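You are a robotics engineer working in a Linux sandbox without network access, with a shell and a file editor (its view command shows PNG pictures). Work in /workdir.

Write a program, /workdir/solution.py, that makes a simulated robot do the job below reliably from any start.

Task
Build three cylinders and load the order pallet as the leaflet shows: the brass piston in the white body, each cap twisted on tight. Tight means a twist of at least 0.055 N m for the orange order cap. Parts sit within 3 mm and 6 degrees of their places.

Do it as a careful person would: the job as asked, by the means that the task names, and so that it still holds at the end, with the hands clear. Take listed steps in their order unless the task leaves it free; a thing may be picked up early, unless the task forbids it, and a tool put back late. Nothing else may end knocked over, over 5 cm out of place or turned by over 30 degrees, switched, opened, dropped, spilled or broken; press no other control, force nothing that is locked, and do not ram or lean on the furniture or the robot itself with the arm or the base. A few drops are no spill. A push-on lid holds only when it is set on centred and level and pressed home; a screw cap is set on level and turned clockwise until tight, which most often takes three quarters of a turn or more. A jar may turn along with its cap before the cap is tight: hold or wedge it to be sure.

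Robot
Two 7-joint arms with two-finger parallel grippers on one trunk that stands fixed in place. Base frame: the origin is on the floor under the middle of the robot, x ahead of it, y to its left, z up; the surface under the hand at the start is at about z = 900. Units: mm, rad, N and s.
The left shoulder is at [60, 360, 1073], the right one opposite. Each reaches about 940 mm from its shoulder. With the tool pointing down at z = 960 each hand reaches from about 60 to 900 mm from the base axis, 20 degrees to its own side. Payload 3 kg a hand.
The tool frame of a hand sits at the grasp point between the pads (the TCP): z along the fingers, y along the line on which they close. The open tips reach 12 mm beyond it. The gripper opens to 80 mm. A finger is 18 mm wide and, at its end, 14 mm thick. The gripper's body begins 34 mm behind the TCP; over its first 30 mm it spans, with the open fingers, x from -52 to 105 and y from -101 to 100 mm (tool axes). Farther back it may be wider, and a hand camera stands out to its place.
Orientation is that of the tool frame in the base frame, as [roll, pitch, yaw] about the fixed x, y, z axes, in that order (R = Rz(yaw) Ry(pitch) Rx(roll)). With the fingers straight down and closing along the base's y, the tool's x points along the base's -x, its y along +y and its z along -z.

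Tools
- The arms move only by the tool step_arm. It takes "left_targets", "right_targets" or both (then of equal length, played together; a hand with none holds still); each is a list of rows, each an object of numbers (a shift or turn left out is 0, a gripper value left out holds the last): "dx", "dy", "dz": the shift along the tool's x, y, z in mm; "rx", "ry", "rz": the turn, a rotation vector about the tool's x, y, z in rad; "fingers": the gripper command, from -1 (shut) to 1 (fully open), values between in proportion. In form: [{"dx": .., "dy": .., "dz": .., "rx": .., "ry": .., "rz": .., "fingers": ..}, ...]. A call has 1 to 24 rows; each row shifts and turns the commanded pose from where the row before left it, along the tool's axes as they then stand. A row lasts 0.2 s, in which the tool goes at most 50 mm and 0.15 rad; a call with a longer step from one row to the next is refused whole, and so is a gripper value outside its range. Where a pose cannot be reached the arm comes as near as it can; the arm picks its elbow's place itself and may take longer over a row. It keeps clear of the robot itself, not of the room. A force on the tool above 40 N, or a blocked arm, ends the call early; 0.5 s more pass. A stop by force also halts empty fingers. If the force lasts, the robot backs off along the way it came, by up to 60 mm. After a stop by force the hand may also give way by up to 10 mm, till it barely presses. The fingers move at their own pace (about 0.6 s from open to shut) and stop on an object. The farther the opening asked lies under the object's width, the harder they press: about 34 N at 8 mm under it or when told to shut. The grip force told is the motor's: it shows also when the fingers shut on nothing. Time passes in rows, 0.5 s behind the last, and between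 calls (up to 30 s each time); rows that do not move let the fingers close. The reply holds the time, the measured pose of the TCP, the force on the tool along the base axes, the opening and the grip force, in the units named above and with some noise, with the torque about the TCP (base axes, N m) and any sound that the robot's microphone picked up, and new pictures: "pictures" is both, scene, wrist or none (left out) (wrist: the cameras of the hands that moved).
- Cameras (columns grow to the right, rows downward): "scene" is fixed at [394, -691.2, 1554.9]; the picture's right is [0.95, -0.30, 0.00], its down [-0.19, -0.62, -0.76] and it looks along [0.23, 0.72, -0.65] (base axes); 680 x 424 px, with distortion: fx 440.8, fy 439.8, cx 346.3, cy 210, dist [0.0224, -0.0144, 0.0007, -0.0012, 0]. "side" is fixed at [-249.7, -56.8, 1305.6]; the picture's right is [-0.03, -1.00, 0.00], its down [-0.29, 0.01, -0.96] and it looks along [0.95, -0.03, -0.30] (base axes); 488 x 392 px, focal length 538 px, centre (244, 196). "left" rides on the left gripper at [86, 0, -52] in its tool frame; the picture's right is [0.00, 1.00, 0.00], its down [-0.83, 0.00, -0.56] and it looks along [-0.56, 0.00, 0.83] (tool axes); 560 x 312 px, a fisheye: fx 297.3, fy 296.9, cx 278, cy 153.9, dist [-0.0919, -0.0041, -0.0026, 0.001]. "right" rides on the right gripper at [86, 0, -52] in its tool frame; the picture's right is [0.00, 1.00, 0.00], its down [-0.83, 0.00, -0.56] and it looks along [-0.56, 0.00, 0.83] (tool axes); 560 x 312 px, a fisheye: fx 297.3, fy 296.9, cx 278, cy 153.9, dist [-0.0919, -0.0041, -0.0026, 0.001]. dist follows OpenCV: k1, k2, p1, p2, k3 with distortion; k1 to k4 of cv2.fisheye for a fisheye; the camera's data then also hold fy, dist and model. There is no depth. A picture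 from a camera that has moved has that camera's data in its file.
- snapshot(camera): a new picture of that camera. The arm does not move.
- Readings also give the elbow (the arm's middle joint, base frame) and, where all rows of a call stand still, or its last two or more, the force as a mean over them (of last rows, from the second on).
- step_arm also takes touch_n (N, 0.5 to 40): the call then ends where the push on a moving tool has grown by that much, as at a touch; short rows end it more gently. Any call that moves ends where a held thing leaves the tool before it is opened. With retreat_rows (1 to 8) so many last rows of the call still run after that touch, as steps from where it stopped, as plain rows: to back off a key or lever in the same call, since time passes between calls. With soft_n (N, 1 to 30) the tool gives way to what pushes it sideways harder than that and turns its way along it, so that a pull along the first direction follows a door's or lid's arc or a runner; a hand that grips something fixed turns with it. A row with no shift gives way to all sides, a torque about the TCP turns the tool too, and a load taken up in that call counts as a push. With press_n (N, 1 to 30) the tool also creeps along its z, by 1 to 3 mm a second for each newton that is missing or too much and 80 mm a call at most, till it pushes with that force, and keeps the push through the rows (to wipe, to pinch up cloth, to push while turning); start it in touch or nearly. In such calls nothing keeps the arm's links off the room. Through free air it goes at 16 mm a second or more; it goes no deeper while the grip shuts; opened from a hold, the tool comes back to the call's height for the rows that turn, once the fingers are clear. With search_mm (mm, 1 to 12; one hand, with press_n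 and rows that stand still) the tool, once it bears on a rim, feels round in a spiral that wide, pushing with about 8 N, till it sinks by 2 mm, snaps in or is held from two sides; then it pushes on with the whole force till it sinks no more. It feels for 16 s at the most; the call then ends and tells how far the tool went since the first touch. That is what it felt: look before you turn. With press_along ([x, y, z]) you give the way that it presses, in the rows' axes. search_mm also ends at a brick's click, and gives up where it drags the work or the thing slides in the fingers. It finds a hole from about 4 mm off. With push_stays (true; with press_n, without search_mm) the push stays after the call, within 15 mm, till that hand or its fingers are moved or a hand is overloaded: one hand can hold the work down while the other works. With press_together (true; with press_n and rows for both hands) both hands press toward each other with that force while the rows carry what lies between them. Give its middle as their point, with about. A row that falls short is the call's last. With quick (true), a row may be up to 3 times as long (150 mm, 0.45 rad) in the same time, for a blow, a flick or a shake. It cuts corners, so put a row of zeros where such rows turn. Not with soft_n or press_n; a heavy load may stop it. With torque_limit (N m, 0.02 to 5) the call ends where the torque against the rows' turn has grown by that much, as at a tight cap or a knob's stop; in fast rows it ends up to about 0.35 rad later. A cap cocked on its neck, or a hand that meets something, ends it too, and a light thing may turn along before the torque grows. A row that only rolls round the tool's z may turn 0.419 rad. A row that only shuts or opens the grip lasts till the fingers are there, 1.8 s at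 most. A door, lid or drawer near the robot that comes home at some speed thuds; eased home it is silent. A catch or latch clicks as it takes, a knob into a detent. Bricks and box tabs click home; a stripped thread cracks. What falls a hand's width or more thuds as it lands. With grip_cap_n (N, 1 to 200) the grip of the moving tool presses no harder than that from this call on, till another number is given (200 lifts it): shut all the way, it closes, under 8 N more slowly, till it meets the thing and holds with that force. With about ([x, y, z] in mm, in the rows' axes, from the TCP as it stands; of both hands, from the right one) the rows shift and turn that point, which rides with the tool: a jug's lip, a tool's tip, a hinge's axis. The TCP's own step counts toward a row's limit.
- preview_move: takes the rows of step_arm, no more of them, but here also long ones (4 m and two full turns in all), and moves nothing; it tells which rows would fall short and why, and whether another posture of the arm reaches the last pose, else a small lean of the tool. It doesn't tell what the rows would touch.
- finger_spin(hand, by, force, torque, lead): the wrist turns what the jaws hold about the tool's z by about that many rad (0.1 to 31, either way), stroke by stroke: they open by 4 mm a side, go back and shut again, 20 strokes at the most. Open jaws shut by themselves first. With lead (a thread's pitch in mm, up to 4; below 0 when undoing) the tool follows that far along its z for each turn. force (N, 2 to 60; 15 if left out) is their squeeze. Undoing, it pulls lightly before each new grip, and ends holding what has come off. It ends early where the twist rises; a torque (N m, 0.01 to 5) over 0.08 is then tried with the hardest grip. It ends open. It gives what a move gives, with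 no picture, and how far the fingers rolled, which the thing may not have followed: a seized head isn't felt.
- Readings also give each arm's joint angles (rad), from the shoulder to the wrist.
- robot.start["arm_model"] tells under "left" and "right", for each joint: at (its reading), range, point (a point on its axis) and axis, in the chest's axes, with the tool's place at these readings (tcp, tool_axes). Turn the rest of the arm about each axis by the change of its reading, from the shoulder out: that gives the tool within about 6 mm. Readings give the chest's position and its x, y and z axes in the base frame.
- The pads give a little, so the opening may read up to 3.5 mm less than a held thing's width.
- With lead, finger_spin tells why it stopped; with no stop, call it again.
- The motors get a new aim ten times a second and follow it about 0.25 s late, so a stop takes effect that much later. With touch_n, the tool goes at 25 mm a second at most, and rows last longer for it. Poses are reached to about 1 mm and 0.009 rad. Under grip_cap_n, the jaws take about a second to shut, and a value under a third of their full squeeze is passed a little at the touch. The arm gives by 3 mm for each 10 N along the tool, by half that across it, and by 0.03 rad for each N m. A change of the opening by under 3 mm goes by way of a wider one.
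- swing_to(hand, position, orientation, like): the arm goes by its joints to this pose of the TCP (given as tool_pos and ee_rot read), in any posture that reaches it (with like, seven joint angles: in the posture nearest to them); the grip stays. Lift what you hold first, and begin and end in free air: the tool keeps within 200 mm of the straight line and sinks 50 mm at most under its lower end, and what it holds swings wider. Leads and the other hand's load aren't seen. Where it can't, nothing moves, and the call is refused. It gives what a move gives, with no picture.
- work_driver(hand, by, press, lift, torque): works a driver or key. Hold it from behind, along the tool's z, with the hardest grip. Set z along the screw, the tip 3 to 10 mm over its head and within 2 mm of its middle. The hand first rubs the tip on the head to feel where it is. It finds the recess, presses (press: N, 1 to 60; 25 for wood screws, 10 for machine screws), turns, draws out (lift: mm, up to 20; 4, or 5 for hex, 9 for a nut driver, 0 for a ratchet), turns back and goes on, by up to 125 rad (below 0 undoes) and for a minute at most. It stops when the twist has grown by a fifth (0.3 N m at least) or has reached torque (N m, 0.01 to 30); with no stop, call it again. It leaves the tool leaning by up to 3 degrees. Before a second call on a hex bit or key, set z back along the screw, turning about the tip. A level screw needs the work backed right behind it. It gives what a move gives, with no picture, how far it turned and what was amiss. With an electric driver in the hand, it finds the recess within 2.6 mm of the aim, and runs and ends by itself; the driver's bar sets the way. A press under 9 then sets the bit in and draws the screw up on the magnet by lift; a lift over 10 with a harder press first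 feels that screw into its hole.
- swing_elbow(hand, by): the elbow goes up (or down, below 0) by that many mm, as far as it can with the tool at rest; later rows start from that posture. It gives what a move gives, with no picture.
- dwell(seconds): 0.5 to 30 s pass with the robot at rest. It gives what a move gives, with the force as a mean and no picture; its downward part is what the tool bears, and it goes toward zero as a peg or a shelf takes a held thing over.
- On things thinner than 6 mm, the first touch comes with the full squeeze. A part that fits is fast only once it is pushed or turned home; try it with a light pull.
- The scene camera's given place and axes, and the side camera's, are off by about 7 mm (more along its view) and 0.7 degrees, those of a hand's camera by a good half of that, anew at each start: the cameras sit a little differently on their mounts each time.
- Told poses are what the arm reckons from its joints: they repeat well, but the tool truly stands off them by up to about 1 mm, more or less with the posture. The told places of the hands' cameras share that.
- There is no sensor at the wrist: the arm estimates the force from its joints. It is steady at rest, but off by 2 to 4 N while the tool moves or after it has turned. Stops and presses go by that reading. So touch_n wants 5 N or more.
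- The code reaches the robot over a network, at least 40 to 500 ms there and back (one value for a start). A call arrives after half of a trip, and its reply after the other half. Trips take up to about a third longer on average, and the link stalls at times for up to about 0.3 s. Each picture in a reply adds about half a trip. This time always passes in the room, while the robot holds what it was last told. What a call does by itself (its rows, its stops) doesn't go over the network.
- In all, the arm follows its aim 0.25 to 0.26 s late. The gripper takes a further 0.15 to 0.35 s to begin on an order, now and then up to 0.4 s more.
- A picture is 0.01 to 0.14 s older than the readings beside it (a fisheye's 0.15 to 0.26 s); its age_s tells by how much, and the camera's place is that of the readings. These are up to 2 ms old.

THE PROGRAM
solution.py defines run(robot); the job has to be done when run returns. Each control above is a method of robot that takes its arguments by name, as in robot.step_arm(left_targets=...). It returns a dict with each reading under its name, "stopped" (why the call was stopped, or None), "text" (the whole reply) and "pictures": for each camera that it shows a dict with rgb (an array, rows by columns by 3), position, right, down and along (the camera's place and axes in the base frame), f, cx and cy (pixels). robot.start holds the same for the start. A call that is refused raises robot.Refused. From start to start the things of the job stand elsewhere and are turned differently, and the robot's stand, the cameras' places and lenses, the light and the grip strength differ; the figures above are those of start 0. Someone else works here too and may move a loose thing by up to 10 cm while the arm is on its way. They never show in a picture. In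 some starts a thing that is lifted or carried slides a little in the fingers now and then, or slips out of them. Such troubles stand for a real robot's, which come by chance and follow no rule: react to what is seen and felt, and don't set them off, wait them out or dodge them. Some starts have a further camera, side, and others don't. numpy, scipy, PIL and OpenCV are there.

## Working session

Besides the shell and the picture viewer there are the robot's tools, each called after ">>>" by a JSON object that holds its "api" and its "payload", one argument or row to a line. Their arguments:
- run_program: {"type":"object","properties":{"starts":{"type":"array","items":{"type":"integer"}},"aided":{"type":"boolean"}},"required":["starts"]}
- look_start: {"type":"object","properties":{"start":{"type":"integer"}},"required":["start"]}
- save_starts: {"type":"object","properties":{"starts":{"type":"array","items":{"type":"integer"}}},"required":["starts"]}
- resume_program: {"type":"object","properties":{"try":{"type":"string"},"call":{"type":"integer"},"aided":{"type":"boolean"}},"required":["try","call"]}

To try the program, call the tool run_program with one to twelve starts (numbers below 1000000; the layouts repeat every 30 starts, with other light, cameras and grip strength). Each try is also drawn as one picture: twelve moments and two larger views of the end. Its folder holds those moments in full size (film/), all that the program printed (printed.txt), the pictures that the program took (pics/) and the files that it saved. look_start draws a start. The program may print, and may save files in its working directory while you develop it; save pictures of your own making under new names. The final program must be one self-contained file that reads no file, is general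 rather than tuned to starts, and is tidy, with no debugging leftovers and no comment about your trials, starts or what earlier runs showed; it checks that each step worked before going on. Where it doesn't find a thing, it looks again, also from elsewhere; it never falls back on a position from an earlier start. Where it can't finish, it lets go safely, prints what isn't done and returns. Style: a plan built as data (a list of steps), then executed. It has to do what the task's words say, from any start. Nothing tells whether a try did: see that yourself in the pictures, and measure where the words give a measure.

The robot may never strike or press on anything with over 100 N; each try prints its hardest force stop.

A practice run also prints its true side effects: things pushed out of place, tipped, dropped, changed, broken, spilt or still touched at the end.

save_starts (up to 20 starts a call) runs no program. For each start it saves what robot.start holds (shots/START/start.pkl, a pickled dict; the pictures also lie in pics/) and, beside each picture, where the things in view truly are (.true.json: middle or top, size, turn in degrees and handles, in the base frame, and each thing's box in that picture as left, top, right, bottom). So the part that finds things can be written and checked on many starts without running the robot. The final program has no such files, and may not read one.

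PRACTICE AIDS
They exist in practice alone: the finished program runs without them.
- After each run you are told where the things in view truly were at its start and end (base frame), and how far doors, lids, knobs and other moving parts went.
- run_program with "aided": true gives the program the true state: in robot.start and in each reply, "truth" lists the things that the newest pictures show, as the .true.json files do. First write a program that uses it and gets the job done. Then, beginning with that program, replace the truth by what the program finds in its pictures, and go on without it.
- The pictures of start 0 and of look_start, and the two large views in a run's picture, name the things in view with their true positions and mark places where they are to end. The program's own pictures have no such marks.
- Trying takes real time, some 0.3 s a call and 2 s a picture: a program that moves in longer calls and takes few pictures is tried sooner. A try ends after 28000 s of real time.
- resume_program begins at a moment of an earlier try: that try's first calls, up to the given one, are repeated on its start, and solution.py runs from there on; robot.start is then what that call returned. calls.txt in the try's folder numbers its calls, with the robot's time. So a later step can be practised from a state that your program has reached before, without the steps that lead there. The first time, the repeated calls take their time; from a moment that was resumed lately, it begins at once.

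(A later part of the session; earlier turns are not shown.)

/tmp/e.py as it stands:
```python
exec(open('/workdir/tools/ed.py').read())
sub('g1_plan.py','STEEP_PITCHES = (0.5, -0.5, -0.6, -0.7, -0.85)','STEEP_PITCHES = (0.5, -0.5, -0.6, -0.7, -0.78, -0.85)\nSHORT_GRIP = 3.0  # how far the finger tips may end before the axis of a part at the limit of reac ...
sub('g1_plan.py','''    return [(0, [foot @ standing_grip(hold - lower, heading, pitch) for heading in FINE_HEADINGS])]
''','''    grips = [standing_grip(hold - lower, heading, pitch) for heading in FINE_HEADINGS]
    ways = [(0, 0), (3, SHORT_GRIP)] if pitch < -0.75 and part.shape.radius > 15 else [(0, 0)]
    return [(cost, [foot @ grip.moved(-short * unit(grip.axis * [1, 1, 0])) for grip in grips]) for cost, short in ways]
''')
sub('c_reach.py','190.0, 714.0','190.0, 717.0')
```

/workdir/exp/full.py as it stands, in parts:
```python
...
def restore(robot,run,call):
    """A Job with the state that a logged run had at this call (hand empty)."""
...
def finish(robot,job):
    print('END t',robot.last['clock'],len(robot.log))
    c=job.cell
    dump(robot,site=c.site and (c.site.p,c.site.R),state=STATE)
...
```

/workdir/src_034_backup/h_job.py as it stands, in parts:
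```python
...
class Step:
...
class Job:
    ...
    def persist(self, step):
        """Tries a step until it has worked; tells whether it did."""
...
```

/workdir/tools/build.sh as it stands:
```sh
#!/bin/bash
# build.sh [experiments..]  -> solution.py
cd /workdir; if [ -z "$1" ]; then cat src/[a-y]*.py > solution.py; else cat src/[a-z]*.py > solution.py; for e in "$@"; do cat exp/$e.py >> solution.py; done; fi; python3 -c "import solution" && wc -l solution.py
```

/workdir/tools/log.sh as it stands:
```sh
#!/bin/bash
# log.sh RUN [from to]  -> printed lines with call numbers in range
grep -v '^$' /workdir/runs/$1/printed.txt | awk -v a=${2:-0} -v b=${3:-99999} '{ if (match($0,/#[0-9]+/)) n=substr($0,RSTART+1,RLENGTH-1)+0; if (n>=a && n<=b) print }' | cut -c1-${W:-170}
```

```bash
cd /workdir && cat src/e_arm.py | head -120; cat src/g2_hands.py
```

```text
# ---------------------------------------------------------------- driving an arm

SETTLING_ROWS = 3  # a picture is older than the readings beside it, so the hand has to be at rest well before


class Setback(Exception):
    """Something did not go as planned; the step may be tried again."""


class Lost(Setback):
    """A search of the whole table has brought nothing."""


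class Gone(Setback):
    """A part is not where it was thought to be."""

    def __init__(self, part):
        super().__init__(f'the {part.name} is not where it was seen')
        self.part = part


class Fingers:
    """The fingers as something that blocks the hand camera's sight."""

    def __init__(self, tool, opening):
        self.tool, self.boxes = tool, finger_boxes(opening) + [[-0.7], [0.7]]

    def hides(self, eye, points):
        eye, points = self.tool.local(eye), self.tool.local(points)
        return np.any([box_hides(eye, points, low, high) for low, high in self.boxes], axis=0)


class Arm:
    """One arm.  Its poses are in the common frame, which differs from the told one by a small shift."""

    def __init__(self, robot, name):
        self.robot, self.name, self.reply = robot, name, robot.start
        chest = Pose(np.array(robot.start['chest position'], float), np.array(robot.start['chest axes'], float).T)
        self.reach = Reach(chest(robot.start['arm_model'][name]['point'][0]))
        self.shift, self.mount = np.zeros(3), np.zeros(6)
        self.balance = white_balance(robot.start['pictures'][name]['rgb'])
        self.aim, self.doubt = self.tool, 1.0
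        self.home = Pose(self.reach.shoulder + [340, 40 * self.reach.side, 150], fingers_down(0))
        self.parked_wide = False

    def read(self, key):
        return np.array(self.reply[f'{self.name}_{key}'], float)

    @property
    def tool(self):
        return Pose(self.read('tool_pos') - self.shift, Rotation.from_euler('xyz', self.read('ee_rot')).as_matrix())

    @property
    def opening(self):
        return float(self.read('gripper_width'))

    def shift_frame(self, shift):
        self.shift, self.aim = self.shift + shift, self.aim.moved(-shift)

    def view(self, picture):
        view = View(picture, self.balance)
        view.told = view.told.moved(-self.shift)
        view.camera, view.tool = view.told.nudged(self.mount), self.tool
        view.blockers.append(Fingers(self.tool, self.opening))
        return view

    def rows(self, rows, **options):
        try:
            self.reply = self.robot.step_arm(**{f'{self.name}_targets': rows}, **options)
        except self.robot.Refused as refusal:
            raise Setback(str(refusal))
        return self.reply['stopped'] or ('out of reach' if 'out of reach' in self.reply['text'] else None)

    def follow(self, poses, opening=None, look=False, **options):
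        """Goes through these poses, one a row; tells why it stopped short, if it did."""
        rows, start = [], self.aim
        for before, pose in zip([start, *poses], poses):
            step = before.inverse() @ pose
            rows.append(dict(zip(('dx', 'dy', 'dz', 'rx', 'ry', 'rz'), map(float, (*step.p, *turn_vector(step.R))))))
        rows += [{} for _ in range(SETTLING_ROWS if look else not rows)]
        if opening is not None:
            rows[0]['fingers'] = float(np.clip(opening / 40 - 1, -1, 1))
        for first in range(0, len(rows), 24):
            pictures = 'wrist' if look and first + 24 >= len(rows) else 'none'
            stopped = self.rows(rows[first:first + 24], pictures=pictures, **options)
            if stopped:
                break
        if stopped or 'press_n' in options:
            self.aim, self.doubt = self.tool, 2.0
        elif poses:
            self.reckon(poses[-1], np.linalg.norm(poses[-1].p - start.p))
        return stopped

    def reckon(self, aim, way):
        """Keeps track of the commanded pose, which is never told: the readings scatter round it."""
        self.aim = aim
        if way > 3 and np.linalg.norm(self.read('contact_force')) < 7:
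            error = aim.inverse() @ self.tool
            self.doubt += (way / 250) ** 2 + (50 if np.linalg.norm(error.p) > 2 else 0)
            gain = self.doubt / (self.doubt + 1)
            self.doubt = self.doubt * (1 - gain) + 0.02
            self.aim = aim.nudged(gain * np.concatenate([error.p, turn_vector(error.R)]))

    def go(self, goal, step=42.0, **options):
        return self.follow(self.reach.between(self.aim, goal, step), **options)

    def move(self, goal, **options):
        stopped = self.go(goal, **options)
        if stopped:
            raise Setback(stopped)

    def feel_down(self, goal, step=4.0, look=False):
        """Lines up over goal and goes down to it unless it meets something; tells how far above goal it ended."""
        above = goal.at_height(self.aim.p[2])
        self.follow(self.reach.between(self.aim, above) + self.reach.between(above, goal, step), look=look, touch_n=6)
        return self.tool.p[2] - goal.p[2]

    def touch(self, tool, depth):


# ---------------------------------------------------------------- handling the parts

HIGH_LOOK = 75.0
CAP_FLANGE = 4.3
HANDOVER_DEPTH = 7.5
SLIDING_PRESS = 6
GAUGE_SPOTS = [(0, 0), (0, 12), (0, -12), (14, 0), (-14, 0)]  # on the pallet's plate
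PECKS = [(0, 0), (0, 0), (0.9, 0), (-0.9, 0)]  # where to try a hole, in the tool's axes
# Pressed down, a body is wedged in its pocket and turns along only under about twice the 0.055 N m of a
# tight cap.  The twist asked for lies above that figure by as much as its reading is unsteady.
WEDGING_PRESS, LEAST_PULLS, TIGHT_TWIST = 28, 6, 0.07


class Hands(Planner):
    """Picks parts up, sets them down and twists the caps."""

    def check(self, part, arm, views, radius):
        """Makes sure that a part is still where it was seen.  Only a calibrated camera may correct its pose."""
        view, blockers, exact = views[-1], self.things(part), arm in self.workers
        for tray in self.trays if exact and len(views) == 1 else ():
            pose, share = refine(tray.shape, tray.pose, [1, 1, 0, 0, 0, 0.005], views, self.things(tray))
            tray.pose = pose if share > SURE else tray.pose
        if exact and (not self.measure(part, views, radius) or other_way_up(part, views)):
            raise Gone(part)
        if visible_edges(part.shape, part.pose, view, blockers)[1] > 0.4:
            if search(part.shape, [part.pose], 1 if exact else 12, 1, [view], blockers, 2.5)[0] < FAINT:
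                raise Gone(part)

    def approach(self, grasp):
        """Looks at the part twice on the way down, and ends with the open fingers round it."""
        arm, part = grasp.arm, grasp.part
        self.travel(arm, (part.pose @ grasp.grip).raised(HIGH_LOOK), opening=grasp.opening + 20, look=True)
        views = [arm.look()]
        self.check(part, arm, views, 7)
        tool, width = part.pose @ grasp.grip, width_of(in_hand(part, grasp.grip))
        if self.rate(arm, tool, width, grasp.opening, self.cloud(part)) > grasp.cost + 4:
            return False
        over = part.cloud[:, 2].max() + finger_drop(tool.R) - tool.p[2] + 8
        arm.move(tool.raised(over + 8), opening=grasp.opening, look=True)
        views.append(arm.look())
        self.check(part, arm, views, 2)
        tool = part.pose @ grasp.grip
        arm.move(tool.raised(over))
        if arm.feel_down(tool) > 2.5:
            raise Gone(part)
        if part.name == 'cap' and part.inverted:  # its flange is thin, and lies right on the floor
            arm.feel_down(tool.raised(-4), 1)
        return True

    def pick(self, grasp):
        """Grips a part and checks its width.  Gives up if a close look shows that this grasp does not suit."""
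        arm, part = grasp.arm, grasp.part
        try:
            if not self.approach(grasp):
                return False
            held = in_hand(part, part.pose.inverse() @ arm.tool)
            if not fits(width_of(held), arm.grip(0)):
                arm.grip(grasp.opening)
                raise Gone(part)
        except Setback:
            arm.reach.snags.append(part.pose @ grasp.grip)
            raise
        self.loose.remove(part)
        self.held = replace(held, pose=held.pose.moved([0, -held.middle[1], 0]))  # the fingers have centred it
        return True

    def holds(self):
        return self.held is not None and self.active.opening > width_of(self.held) - 4

    def expect_held(self):
        if not self.holds():
            raise Setback(f'the {self.held.name} has slipped out')

    def hand_over(self):
        """Passes the held part to the other hand, which takes it by its far end and so turns it over."""
        giver, held, kind = self.active, self.held, KINDS[self.held.name]
        taker = next(arm for arm in self.arms if arm is not giver)
        offer, take = self.meeting(giver, taker, held.cloud[:, 2].max() - HANDOVER_DEPTH + FINGER_TIP)
        self.travel(giver, offer.backed(MEETING_ROOM))
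        self.bring(taker, take.backed(MEETING_ROOM), opening=kind.width + 22)
        giver.move(offer)
        self.expect_held()
        taker.move(take.backed(22))
        taker.go(take, step=4, touch_n=6)
        taken = math.dist(taker.tool.p, take.p) < 3 and fits(kind.width, taker.grip(0))
        if taken:
            self.active, self.held = taker, replace(held, pose=taker.tool.inverse() @ giver.tool @ held.pose)
        empty = giver if taken else taker
        empty.grip(kind.width + 22)
        empty.move(empty.tool.backed(MEETING_ROOM))
        self.active.move(self.active.tool.backed(MEETING_ROOM))
        if not taken:
            raise Setback(f'the other hand did not get hold of the {held.name}')

    def gauge(self, R):
        """Corrects the held part's pose in the hand, with the tool's axes at R; returns how far aside it was.

        One picture tells a direction well and a distance badly.  So the part is touched down on the pallet's
        plate first, which tells how far it hangs out of the fingers.
        """
        arm, held, plate = self.active, self.held, self.pallet.pose
        tools = [Pose(plate([x, y, 0]) - R @ held.pose.p, R) for x, y in GAUGE_SPOTS]
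        _, tool = self.best_setting(arm, held, tools, self.cloud(self.pallet))
        if tool is None:
            return 0
        self.travel(arm, tool.raised(32))
        self.expect_held()
        arm.feel_down(tool.raised(5))
        if abs(arm.touch(tool, 6)) > 5:
            raise Setback(f'the {held.name} has slid in the fingers')
        view = arm.look()
        known = (view.tool @ held.pose).at_height(plate.p[2])
        solid = held.name != 'spring'  # a coil's outline is vague, and one turn of it looks like the next
        _, pose = search(held.shape, [known], 5 * solid, 1, [view], self.loaded, 2.5)
        pose, share = refine(held.shape, pose, [2, 2 * solid, 0, 0, 0, 0], [view], self.loaded,
                             frame=flat(*pose.p, view.tool.heading))
        if solid and share <= FAINT:
            raise Setback(f'the {held.name} sits badly in the fingers')
        held.pose = view.tool.inverse() @ (pose if share > FAINT else known)
        if solid and share > 0.75:  # the part is truly midway between the fingers: the camera sits aside
            aside = 0.25 * held.pose.p[1]
            arm.mount[0] -= aside
            held.pose = held.pose.moved([0, -aside, 0])
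        return gap(view.tool(held.pose.p), known.p)

    def measure_mouth(self, pocket, view, *blockers):
        """Corrects the poses of the pallet and of the body in this pocket from a close view."""
        known, place = self.pallet.pose, np.array([*POCKETS[pocket], 0])
        others = [known.turned(angle, known(place)) for angle in span(-0.08, 0.08, 0.02)]
        pose, share = track(PALLET, known, [2, 2, 2, 0, 0, 0.02], others, 7, view, [*self.loaded, *blockers])
        if share < LIKELY:
            raise Setback('the pallet is not where it was')
        self.set_pallet(view.level(pose, place, known.p[2]))
        if self.stacks[pocket]:
            body, *inside = self.stacks[pocket]
            others = [part for part in self.loaded if part is not body and (part not in inside or part.name == 'cap')]
            seat = self.pallet.pose @ flat(*POCKETS[pocket], -POCKET_DEPTH)
            pose, share = refine(body.shape, seat, [1, 1, 1, 0, 0, 0], [view], [self.pallet, *others, *blockers])
            pose = view.level(pose, UP * body.shape.height, seat.p[2] + body.shape.height)
            body.pose = pose if share > FAINT else seat

    def place(self, pocket):
        """Lowers the held part into the pocket, or into the body that stands there, and lets go."""
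        arm, held, kind = self.active, self.held, KINDS[self.held.name]
        _, tool = self.pocket_setting(arm, held, pocket)
        if tool is None:
            raise Setback('its place cannot be reached')

        def over(height):
            return Pose(self.mouth(pocket) + UP * height - tool.R @ held.pose.p, tool.R)

        def depth():
            self.expect_held()
            return over(0).p[2] - arm.tool.p[2]

        for tried, (x, y) in enumerate(PECKS):
            if self.gauge(tool.R) > 2 and tried:
                raise Setback(f'the {held.name} has turned in the fingers')
            self.travel(arm, over(11), look=True)
            self.expect_held()
            self.measure_mouth(pocket, arm.look(), Thing(held.shape, arm.tool @ held.pose))
            tips = (tool.R @ ([0, 0, FINGER_TIP] - held.pose.p))[2]
            aside, deepest = tool.R @ [x, y, 0] * [1, 1, 0], min(kind.sink + 1.5, tips - 0.7)
            arm.feel_down(over(2).moved(aside), 2.5)
            arm.feel_down(over(-deepest).moved(aside), 1)
            if 1 < depth() < min(kind.sink, deepest) - 1.2:  # past the rim, but held up
                arm.feel_down(over(-deepest).moved(aside), 1)
            if depth() > kind.entered:
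                return self.let_go()
        arm.press(8, [], search_mm=3)
        if depth() < kind.entered:
            raise Setback(f'the {held.name} does not go in')
        arm.press(1)
        return self.let_go()

    def let_go(self):
        """Opens the hand, lifts it and looks at what it left."""
        arm, self.held = self.active, None
        arm.grip(arm.opening + 10)
        arm.move(arm.tool.raised(50), look=True)
        return arm.look()

    def put_down(self, pocket=None):
        """Stands the held part on a tray, where it can best be taken on to pocket."""
        arm, held, cloud, options = self.active, self.held, self.cloud(), []
        for spot in self.free_spots():
            cost, tool = self.tray_setting(arm, held, spot, cloud, foresight=True)
            if tool is not None:
                part = Thing(held.shape, Pose(spot), held.name)
                options.append((cost + (min(self.direct_grasp(part, pocket).cost, 20) if pocket else 0), tool, part))
            if options and options[-1][0] < 1.5 or len(options) > 8 and min(o[0] for o in options) < 15:
                break
        if not options:
            raise Setback('there is no room on the trays')
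        _, tool, part = min(options, key=lambda option: option[0])
        self.travel(arm, tool.raised(22))
        arm.feel_down(tool.raised(-0.3), 2)
        self.let_go()
        if not self.verify(part) and part.score < LIKELY:
            raise Setback(f'the {part.name} is not where it was put down')
        self.loose.append(part)

    def make_room(self, wanted):
        """Frees a part that is hemmed in, by sliding it or a neighbour under the finger tips; tells if it could."""
        slide = self.best_slide(wanted)
        if slide is None:
            return False
        part, way, arm, tool = slide
        self.travel(arm, tool.raised(25), opening=0)
        if abs(arm.touch(tool, 4)) > 3.5:
            raise Gone(part)
        arm.press(SLIDING_PRESS, [arm.aim] * 3 + arm.reach.between(arm.aim, arm.aim.moved(way), 3))
        arm.press(1)
        arm.move(arm.tool.raised(40))
        self.loose.remove(part)
        part.pose = part.pose.moved(way)
        if not self.verify(part):
            raise Setback(f'the {part.name} is not where it was slid to')
        self.loose.append(part)
        return True

    def evidence(self, part, pocket, view):
        """How surely a view shows this part in its place, from 0 to 1."""
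        if part.name == 'spring':
            return coil_evidence(self.stacks[pocket][0], view)
        if 'piston' in part.name:
            return view.at(view.layer(part.shape.tone), part.pose(spokes(8) * 2 + UP * part.shape.height)).mean()
        if part.name == 'cap':  # whether it is seated is felt later
            return search(part.shape, [part.pose, part.pose.raised(CAP_FLANGE)], 6, 1, [view], self.loaded)[0]
        return search(part.shape, [part.pose], 2, 0.5, [view], [self.pallet, *self.loaded])[0]

    def confirm(self, name, pocket, view=None, least=LIKELY):
        """Looks, from other sides too if need be, whether the part is in its place, and notes it there if so."""
        for side in (None, *SIDES):
            if side is not None:
                view = self.look_at(self.mouth(pocket) + 12 * UP, 160, self.pallet.pose.heading + side)
            if view is not None:
                self.measure_mouth(pocket, view, self.seated(name, pocket))
                part = self.seated(name, pocket)
                evidence = self.evidence(part, pocket, view)
                if evidence > least:
                    self.stacks[pocket].append(part)
                    return True
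        return False

    def grip_cap(self, pocket):
        """Feels whether a cap is seated in its body, and grips its rim; returns the arm and how often it can pull."""
        body, cap = self.stacks[pocket][0], self.stacks[pocket][-1]
        arm, tool, pulls = self.best_stroke(pocket)
        grip = Pose(cap.pose.p).inverse() @ tool
        self.travel(arm, tool.raised(40), opening=60, look=True)
        self.measure_mouth(pocket, arm.look())
        cap.pose = self.seated('cap', pocket).pose
        tool = (cap.pose @ grip).at_height(cap.pose.p[2] + cap.shape.height + finger_drop(tool.R))
        arm.move(tool.raised(14), opening=0)
        raised = arm.touch(tool, 5)
        if raised > 1.2:
            arm.press(20)
            arm.press(1)
            raised = arm.touch(tool, 5)
        if raised < -2.2:
            self.uncap(pocket)
            raise Setback('there is no cap on the body')
        arm.move(tool.raised(raised + 8), opening=54, look=True)
        view, felt = arm.look(), cap.pose.raised(raised)
        _, pose = search(cap.shape, [felt], 6 if raised > 2.2 else 1, 1, [view], [body], 2.5)
        pose, _ = refine(cap.shape, pose, [1, 1, 0, 0, 0, 0], [view], [body])
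        tool = (pose @ grip).at_height(self.mouth(pocket)[2] + min(raised, 1) + 1.1 - FINGER_TIP * tool.R[2, 2])
        if arm.feel_down(tool, 3) > 1.2 or not fits(CAP_WIDTH, arm.grip(0)):
            raise Setback('the cap could not be gripped')
        if raised > 2.2:
            self.held = replace(self.uncap(pocket), pose=arm.tool.inverse() @ pose)
            raise Setback('the cap is not seated in its body')
        return arm, pulls

    def uncap(self, pocket):
        """Strikes a cap off the record of a body."""
        self.twists[pocket].clear()
        return self.stacks[pocket].pop()

    def is_tight(self, pocket):
        """Whether a cap has been turned well past the end of its thread, with enough twist at the last."""
        twists = self.twists[pocket]
        return len(twists) >= LEAST_PULLS and np.mean(twists[-4:]) > TIGHT_TWIST

    def tighten(self, pocket):
        """One clockwise stroke on a cap, which ends once the cap is tight."""
        arm, pulls = self.grip_cap(pocket)
        height = arm.tool.p[2]
        force = min(WEDGING_PRESS, 0.95 * float(arm.read('grip_force')))  # weak fingers would slide down the rim
        try:
            arm.press(0.7 * force)
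            for _ in range(pulls):
                twist = arm.twist(PULL, force)
                if abs(arm.tool.p[2] - height) > 5 or not fits(CAP_WIDTH, arm.opening):
                    raise Setback('the fingers have slipped on the cap')
                self.twists[pocket].append(twist)
                if self.is_tight(pocket):
                    break
        finally:
            arm.press(1)
        self.let_go()
```

```bash
cd /workdir && cat > exp/far.py <<'E'
def run(robot):
    import traceback
    robot,job=restore(robot,'037_start235',36)
    try: print('result',job.persist(Step('load','blue body','blue')))
    except Exception: print('BUG',traceback.format_exc())
    finish(robot,job)
E
tools/build.sh full far; ls runs/036_start235/pics | sed -n 20,40p
```

```text
2323 solution.py
010_right.png
011_right.json
011_right.png
013_right.json
013_right.png
014_right.json
014_right.png
025_left.json
025_left.png
027_left.json
027_left.png
028_left.json
028_left.png
030_left.json
030_left.png
031_left.json
031_left.png
033_left.json
033_left.png
034_left.json
034_left.png
```

>>> {"api": "resume_program", "payload": {
  "try": "036_start235",
  "call": 39,
  "aided": true
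}}

```text
start 235: the program ran to its end; ended at 280 s after 51 calls; force stops 0; side effects: none; picture: runs/038_start235/film.png
truly, at the start (base frame, mm): green order body middle [721.0, 147.0, 912.0], turned 148.0 degrees; red order piston middle [729.0, -120.0, 910.0], turned -48.0 degrees; black order spring middle [608.0, 22.0, 907.0], turned -5.0 degrees; white order body middle [782.0, 59.0, 915.0], turned 4.0 degrees; brass order piston middle [562.0, -234.0, 914.0], turned 100.0 degrees; black order spring middle [606.0, -213.0, 911.0], turned 42.0 degrees; blue order body middle [887.0, 146.0, 912.0], turned -147.0 degrees; red order piston middle [700.0, -162.0, 910.0], turned -54.0 degrees; black order spring middle [659.0, -323.0, 907.0], turned -64.0 degrees; data carrier middle [955.0, 189.0, 909.0], turned 116.0 degrees; orange order cap middle [542.0, -113.0, 908.0], turned 65.0 degrees; orange order cap middle [586.0, -309.0, 904.0], turned 108.0 degrees; orange order cap middle [467.0, -209.0, 908.0], turned 143.0 degrees; order parts tray middle [550.0, -183.0, 904.0], turned -135.0 degrees; order pallet middle [689.0, -30.0, 920.0], turned 135.0 degrees; order leaflet middle [877.0, -180.0, 1033.0], turned -135.0 degrees
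truly, at the end (base frame, mm): green order body middle [721.0, 147.0, 912.0], turned 148.0 degrees; red order piston middle [729.0, -120.0, 910.0], turned -48.0 degrees; black order spring middle [608.0, 22.0, 907.0], turned -5.0 degrees; white order body middle [782.0, 59.0, 915.0], turned 4.0 degrees; brass order piston middle [562.0, -234.0, 914.0], turned 100.0 degrees; black order spring middle [606.0, -213.0, 911.0], turned 42.0 degrees; blue order body middle [624.0, -48.0, 947.0], turned -149.0 degrees; red order piston middle [700.0, -162.0, 910.0], turned -54.0 degrees; black order spring middle [659.0, -323.0, 907.0], turned -64.0 degrees; data carrier middle [955.0, 189.0, 909.0], turned 116.0 degrees; orange order cap middle [542.0, -113.0, 908.0], turned 65.0 degrees; orange order cap middle [586.0, -309.0, 904.0], turned 108.0 degrees; orange order cap middle [467.0, -209.0, 908.0], turned 143.0 degrees; order pallet middle [689.0, -30.0, 920.0], turned 135.0 degrees; order parts tray middle [550.0, -183.0, 904.0], turned -135.0 degrees; hex key set middle [810.0, -74.0, 914.0], turned -135.0 degrees
```

```bash
cd /workdir && W=220 tools/log.sh 038_start235
```

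```text
restored survey ['cap', 'cap', 'red piston', 'cap', 'red piston', 'brass piston', 'spring', 'spring', 'data carrier', 'green body', 'spring', 'white body', 'blue body'] {'green': 0, 'white': 0, 'blue': 0, 'carrier': 0}
#0 t145 pick> left blue body at [ 15.09 264.33   0.  ] cost 2.6 h-114 p-0.39 open 54
#2   measure: v0 -0.04 [887.   143.91 900.5 ] lean 0  T 
#2   pick raised the blue body is not where it was seen
setback, load the blue body (blue pocket): the blue body is not where it was seen
#6   verify: False [('blue body', 0.0, 94, 287)]
#8   seek: False[('white body', 0.0, 2, 128)]
#9   measure_mouth: v5 pallet [689.28 -31.73] -45.05 h0 p-0.15
#9   evidence: v5 blue body blue 0.01
#10   measure_mouth: v6 pallet [689.25 -31.55] -45.13 h51 p-0.15
#10   evidence: v6 blue body blue 0.02
#11   measure_mouth: v7 pallet [688.63 -31.82] -44.96 h-51 p-0.15
#11   evidence: v7 blue body blue 0.06
#12   verify: False [('blue body', 0.0, 95, 287)]
#14   seek: False[('white body', 0.0, 2, 128)]
#20   verify: False [('blue body', 0.0, 94, 287)]
#21   measure: v16 0.81 [960.34 103.11 900.5 ] lean 0  T blue [961, 105] y-147 t0 z[900, 925]
#21   measure: v16 0.81 [960.34 103.12 900.5 ] lean 0  T blue [961, 105] y-147 t0 z[900, 925]
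#21   measure: v16 0.81 [960.35 103.11 900.5 ] lean 0  T blue [961, 105] y-147 t0 z[900, 925]
#21   measure: v16 0.82 [962.05 102.52 898.8 ] lean 0  T blue [961, 105] y-147 t0 z[900, 925]
#21   verify: True [('blue body', 0.81, 95, 287)]
#21   survey: [('spring', 0.96, 71, -187), ('cap', 0.96, 126, -269), ('red piston', 0.96, 102, -85), ('cap', 0.96, -44, -162), ('red piston', 0.96, 92, -34), ('cap', 0.96, -28, -283), ('brass piston', 0.96, 56, -233), ('
#21 t212 pick> left blue body at [ 95.69 287.71   0.  ] cost 6.6 h-154 p-0.75 open 54
#23   measure: v17 0.88 [959.72 103.27 900.5 ] lean 0  T blue [961, 105] y-147 t0 z[900, 925]
#24   measure: v18 0.90 [959.84 103.42 900.5 ] lean 0  T blue [961, 105] y-147 t0 z[900, 925]
#26   feel_down: short 0.6 err [0.16 0.32] F [-1.7  1.9 -0.3]
#27   pick: w38.9 held [-8.7   0.01 24.15] ax [42.97 -0.06]
#29   feel_down: short 0.5 err [0.57 0.44] F [ 1.1 -0.4  1.7]
#33   measure: v20 0.87 [ 538.77 -184.9   904.4 ] lean 0  T blue [538, -183] y-142 t0 z[904, 929]
#34   measure: v21 0.87 [ 538.88 -184.56  904.4 ] lean 0  T blue [538, -183] y-142 t0 z[904, 929]
#34   verify: True [('blue body', 0.87, 3, -214)]
#34   put_down: [('blue body', 0.87, 3, -214)]
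#34 t251 pick> left blue body at [   3.37 -214.15    3.9 ] cost 0.0 h-4 p-0.00 open 54
#35   measure: v22 0.88 [ 538.55 -184.74  904.4 ] lean 0  T blue [538, -183] y-142 t0 z[904, 929]
#36   measure: v23 0.89 [ 538.6  -184.78  904.4 ] lean 0  T blue [538, -183] y-142 t0 z[904, 929]
#38   feel_down: short -0.6 err [-0.23 -0.49] F [-0.4  1.7 -0.5]
#39   pick: w39.3 held [ 0.22  0.01 25.3 ] ax [ 0.11 -0.03]
#41   feel_down: short 0.2 err [0.03 0.32] F [0.9 1.7 0.7]
#42   feel_down: short 6.1 err [0.1  0.25] F [-0.1 -0.4 -0.4]
#43   feel_down: short 6.2 err [0.02 0.19] F [-0.1 -0.3  0.4]
#44   gauge: v24 aside 1.4 held [ 0.22  1.41 25.5 ] ax [ 0.11 -0.03] w39.3
#45   measure_mouth: v25 pallet [688.8  -31.87] -44.94 h-4 p-0.00
#46   feel_down: short 0.1 err [ 0.25 -0.48] F [ 1.1 -0.8 -0.3]
#47   feel_down: short 5.0 err [-0.21  0.63] F [-0.7  0.2  1.6]
#48   feel_down: short 4.4 err [ 0.48 -0.19] F [-0.3  0.  -0.6]
#50   place: v26 T blue [624, -48] y-149 t0 z[934, 959]
#50   measure_mouth: v26 pallet [688.59 -31.6 ] -44.91 h-4 p0.00
#50   evidence: v26 blue body blue 0.92
result True
END t 279.7 50
```

View /workdir/runs/038_start235/film.png

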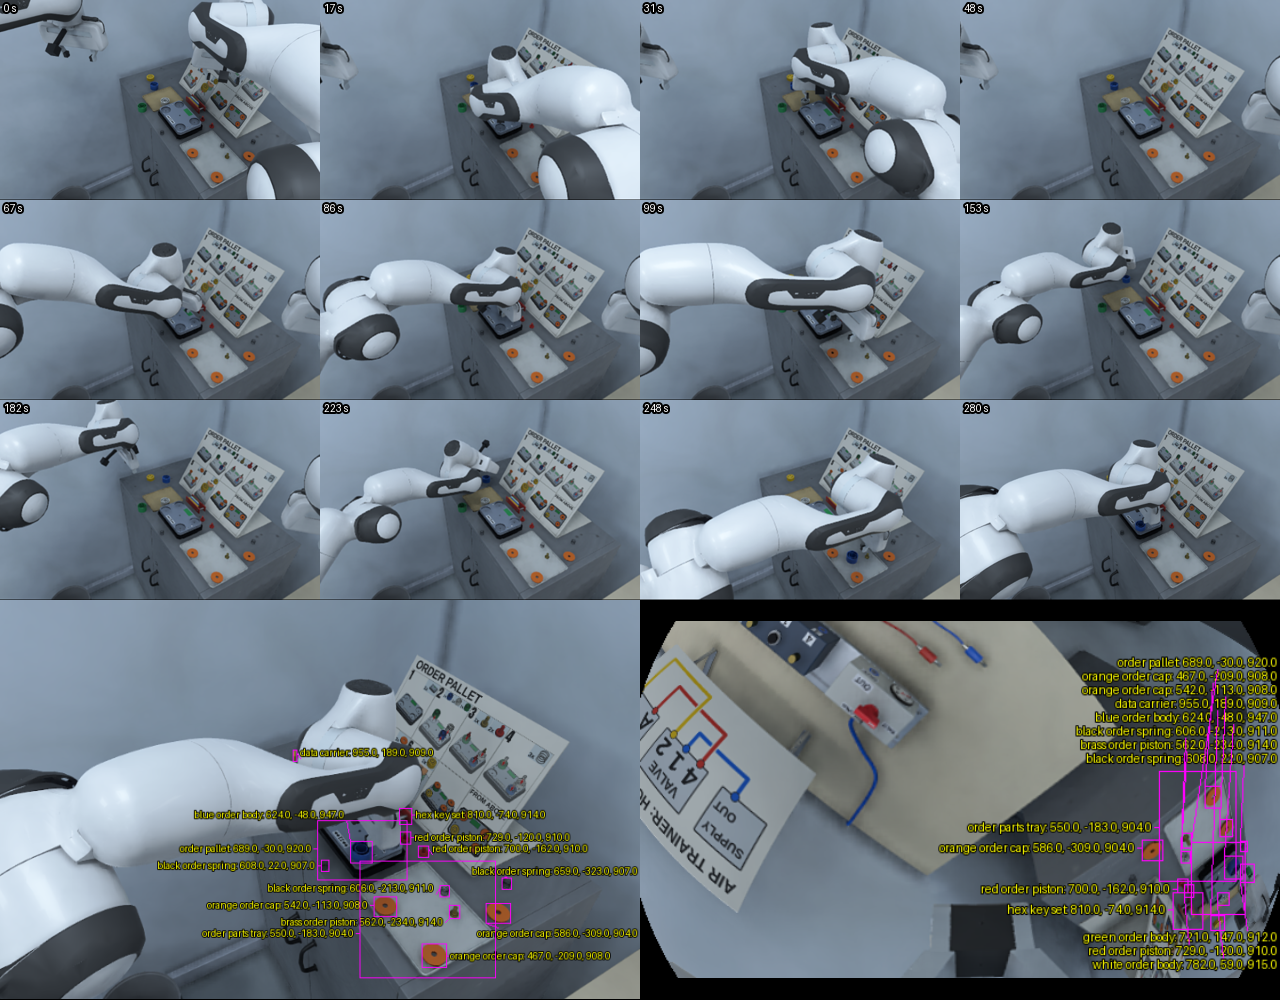

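```bash
cd /workdir && grep -n -A3 '^def unit' src/a_base.py; sed -n 1,30p src/a_base.py; cat src/c_reach.py; tools/build.sh; awk 'length>120' solution.py | wc -l; python3 -m pyflakes solution.py 2>&1 | head; grep -n -i -E 'start [0-9]|trial|debug|truth|open\(|pickle|TODO' solution.py
```

```text
25:def unit(v):
26-    return v / (np.linalg.norm(v, axis=-1, keepdims=True) + 1e-12)
27-
28-
"""Builds three cylinders on the order pallet and loads the data carrier, as the leaflet shows.

Everything is found with the hand cameras, which are first calibrated on the pallet.  Lengths are in
mm.  The pallet's frame has its origin in the middle of the top plate, x toward the leaflet, y to the
left; a part's frame has its origin in the middle of its foot and z along its axis.
"""
import math
from collections import Counter
from contextlib import suppress
from copy import copy
from dataclasses import dataclass, field, replace
from itertools import product

import cv2
import numpy as np
from scipy.ndimage import gaussian_filter1d
from scipy.optimize import least_squares
from scipy.spatial.transform import Rotation

# ---------------------------------------------------------------- geometry

UP = np.array([0.0, 0.0, 1.0])


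def unit(v):
    return v / (np.linalg.norm(v, axis=-1, keepdims=True) + 1e-12)


def wrap(angle):
    return (angle + math.pi) % (2 * math.pi) - math.pi


# ---------------------------------------------------------------- what an arm can reach, and what it would hit

FINGER_TIP, FINGER_HALF = 11.9, 9.0
CAMERA_PLACE, CAMERA_AXIS = np.array([86.0, 0.0, -52.0]), unit(np.array([-0.56, 0.0, 0.83]))
UPPER_ARM, FOREARM, WRIST_OFFSET, WRIST_BEHIND = 326.6, 392.8, 88.0, 207.0
FOREARM_BEND, ARM_RADIUS = 0.212, 62.0
SHORTEST_REACH, LONGEST_REACH = 190.0, 717.0
WRIST_ROOM, CAMERA_ROOM = 250.0, 195.0  # from the other shoulder
ROLL_RANGE, LEAST_BEND = (-3.42, 1.85), 0.3
HAND_BOXES = np.array([
    [[-22, -104, -150], [22, 104, -34]],
    [[-54, -19, -86], [-22, 19, -46]],
    [[72, -14, -85], [107, 14, -46]],
    [[22, -9, -105], [80, 9, -68]],
    [[-90, -70, -170], [60, 70, -112]],
], float)


def finger_boxes(opening, sweep=0.0):
    """Both fingers as boxes in the tool frame, the tips first, with the way that each sweeps as it shuts."""
    half, boxes = opening / 2, []
    for width, thick, top, bottom in ((FINGER_HALF, 15, -8, FINGER_TIP), (10, 22, -16, -8), (11, 28, -34, -16)):
        boxes.append([[-width, half - sweep, top], [width, half + thick, bottom]])
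        boxes.append([[-width, -half - thick, top], [width, sweep - half, bottom]])
    return np.array(boxes, float)


class Reach:
    """An arm with its elbow up, in the plane through shoulder and wrist."""

    def __init__(self, shoulder):
        self.shoulder = np.asarray(shoulder, float)
        self.side = math.copysign(1, self.shoulder[1])
        self.snags = []  # poses that have led to trouble

    def posture(self, tool):
        """Elbow, wrist, the point behind the hand, the wrist's bend and the hand's roll."""
        behind = tool.p - WRIST_BEHIND * tool.axis
        forearm = unit(behind - self.shoulder)
        for _ in range(3):
            ahead = unit(forearm - tool.axis * (forearm @ tool.axis))
            wrist = behind - WRIST_OFFSET * ahead
            length = np.linalg.norm(wrist - self.shoulder)
            along = (wrist - self.shoulder) / length
            above = unit(UP - along * along[2])
            foot = min(UPPER_ARM, (UPPER_ARM ** 2 - FOREARM ** 2 + length ** 2) / (2 * length))
            rise = math.sqrt(max(0, UPPER_ARM ** 2 - foot ** 2))
            dip = math.atan2(rise, length - foot) + FOREARM_BEND
            forearm = along * math.cos(dip) - above * math.sin(dip)
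        roll = self.side * math.atan2(-ahead @ tool.R[:, 1], -ahead @ tool.R[:, 0])
        middle = sum(ROLL_RANGE) / 2
        bend = math.copysign(math.acos(np.clip(forearm @ tool.axis, -1, 1)), ahead @ along)
        return self.shoulder + along * foot + above * rise, wrist, behind, bend, middle + wrap(roll - middle)

    def strain(self, tool):
        """0 for an easy pose, about 1 near the arm's limits, more where it has had trouble, inf beyond its limits."""
        _, wrist, behind, bend, roll = self.posture(tool)
        length, other = math.dist(wrist, self.shoulder), self.shoulder * [1, -1, 1]
        spare = min(roll - ROLL_RANGE[0], ROLL_RANGE[1] - roll, bend - LEAST_BEND)
        slack = min(length - SHORTEST_REACH, LONGEST_REACH - length, math.dist(wrist, other) - WRIST_ROOM,
                    math.dist(behind, other) - WRIST_ROOM, math.dist(tool(CAMERA_PLACE), other) - CAMERA_ROOM)
        if slack < 0 or spare < 0:
            return math.inf
        snags = sum(gap(snag.p, tool.p) < 20 and np.linalg.norm(snag.R - tool.R) < 0.5 for snag in self.snags)
        return max(0, 1 - slack / 24) + max(0, 1 - spare / 0.35) + 3 * snags

    def bones(self, tool):
        """Points along the middle of wrist and forearm."""
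        elbow, wrist, behind, _, _ = self.posture(tool)
        return np.vstack([np.linspace(behind, wrist, 3), np.linspace(wrist, elbow, 9)[1:]])

    def heading(self, tool):
        """The tool's heading, counted the way round that the wrist can roll."""
        out = tool.p - self.shoulder
        guess = math.atan2(out[1], out[0]) + self.side * self.posture(tool)[4]
        return guess + wrap(tool.heading - guess)

    def between(self, a, b, step=42.0, angle=0.14):
        """Poses from a (left out) to b, no farther apart than step and angle."""
        first, last = self.heading(a), self.heading(b)
        start, end = turn(-UP * first) @ a.R, turn(-UP * last) @ b.R
        tilt = turn_vector(start.T @ end)
        count = math.ceil(max(np.linalg.norm(b.p - a.p) / step,
                              (abs(last - first) + np.linalg.norm(tilt)) / angle, 1e-6))
        return [Pose(a.p + t * (b.p - a.p), turn(UP * (first + t * (last - first))) @ start @ turn(t * tilt))
                for t in np.arange(1, count + 1) / count]

    def clearance(self, tool, opening, cloud, table, sweep=0.0):
        """The least distance from fingers, hand and forearm to a cloud of points and to the table."""
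        local = tool.local(cloud[np.linalg.norm(cloud - tool.p, axis=1) < 230])
        boxes = np.vstack([finger_boxes(opening, sweep), HAND_BOXES])
        lowest = tool.p[2] + (boxes * tool.R[2]).min(1).sum(1)
        least = min(lowest[2:].min() - table, 8 * (lowest[:2].min() - table), 40)
        if len(local):
            least = min(least, box_distance(local[:, None], boxes[:, 0], boxes[:, 1]).min())
        tall = cloud[cloud[:, 2] > table + 90]
        if len(tall):
            least = min(least, np.linalg.norm(tall[:, None] - self.bones(tool), axis=2).min() - ARM_RADIUS)
        return least
2199 solution.py
0
python3.13: No module named pyflakes
```

```bash
cd /workdir && cp -r src /tmp/src_039
```

```text
(no output)
```

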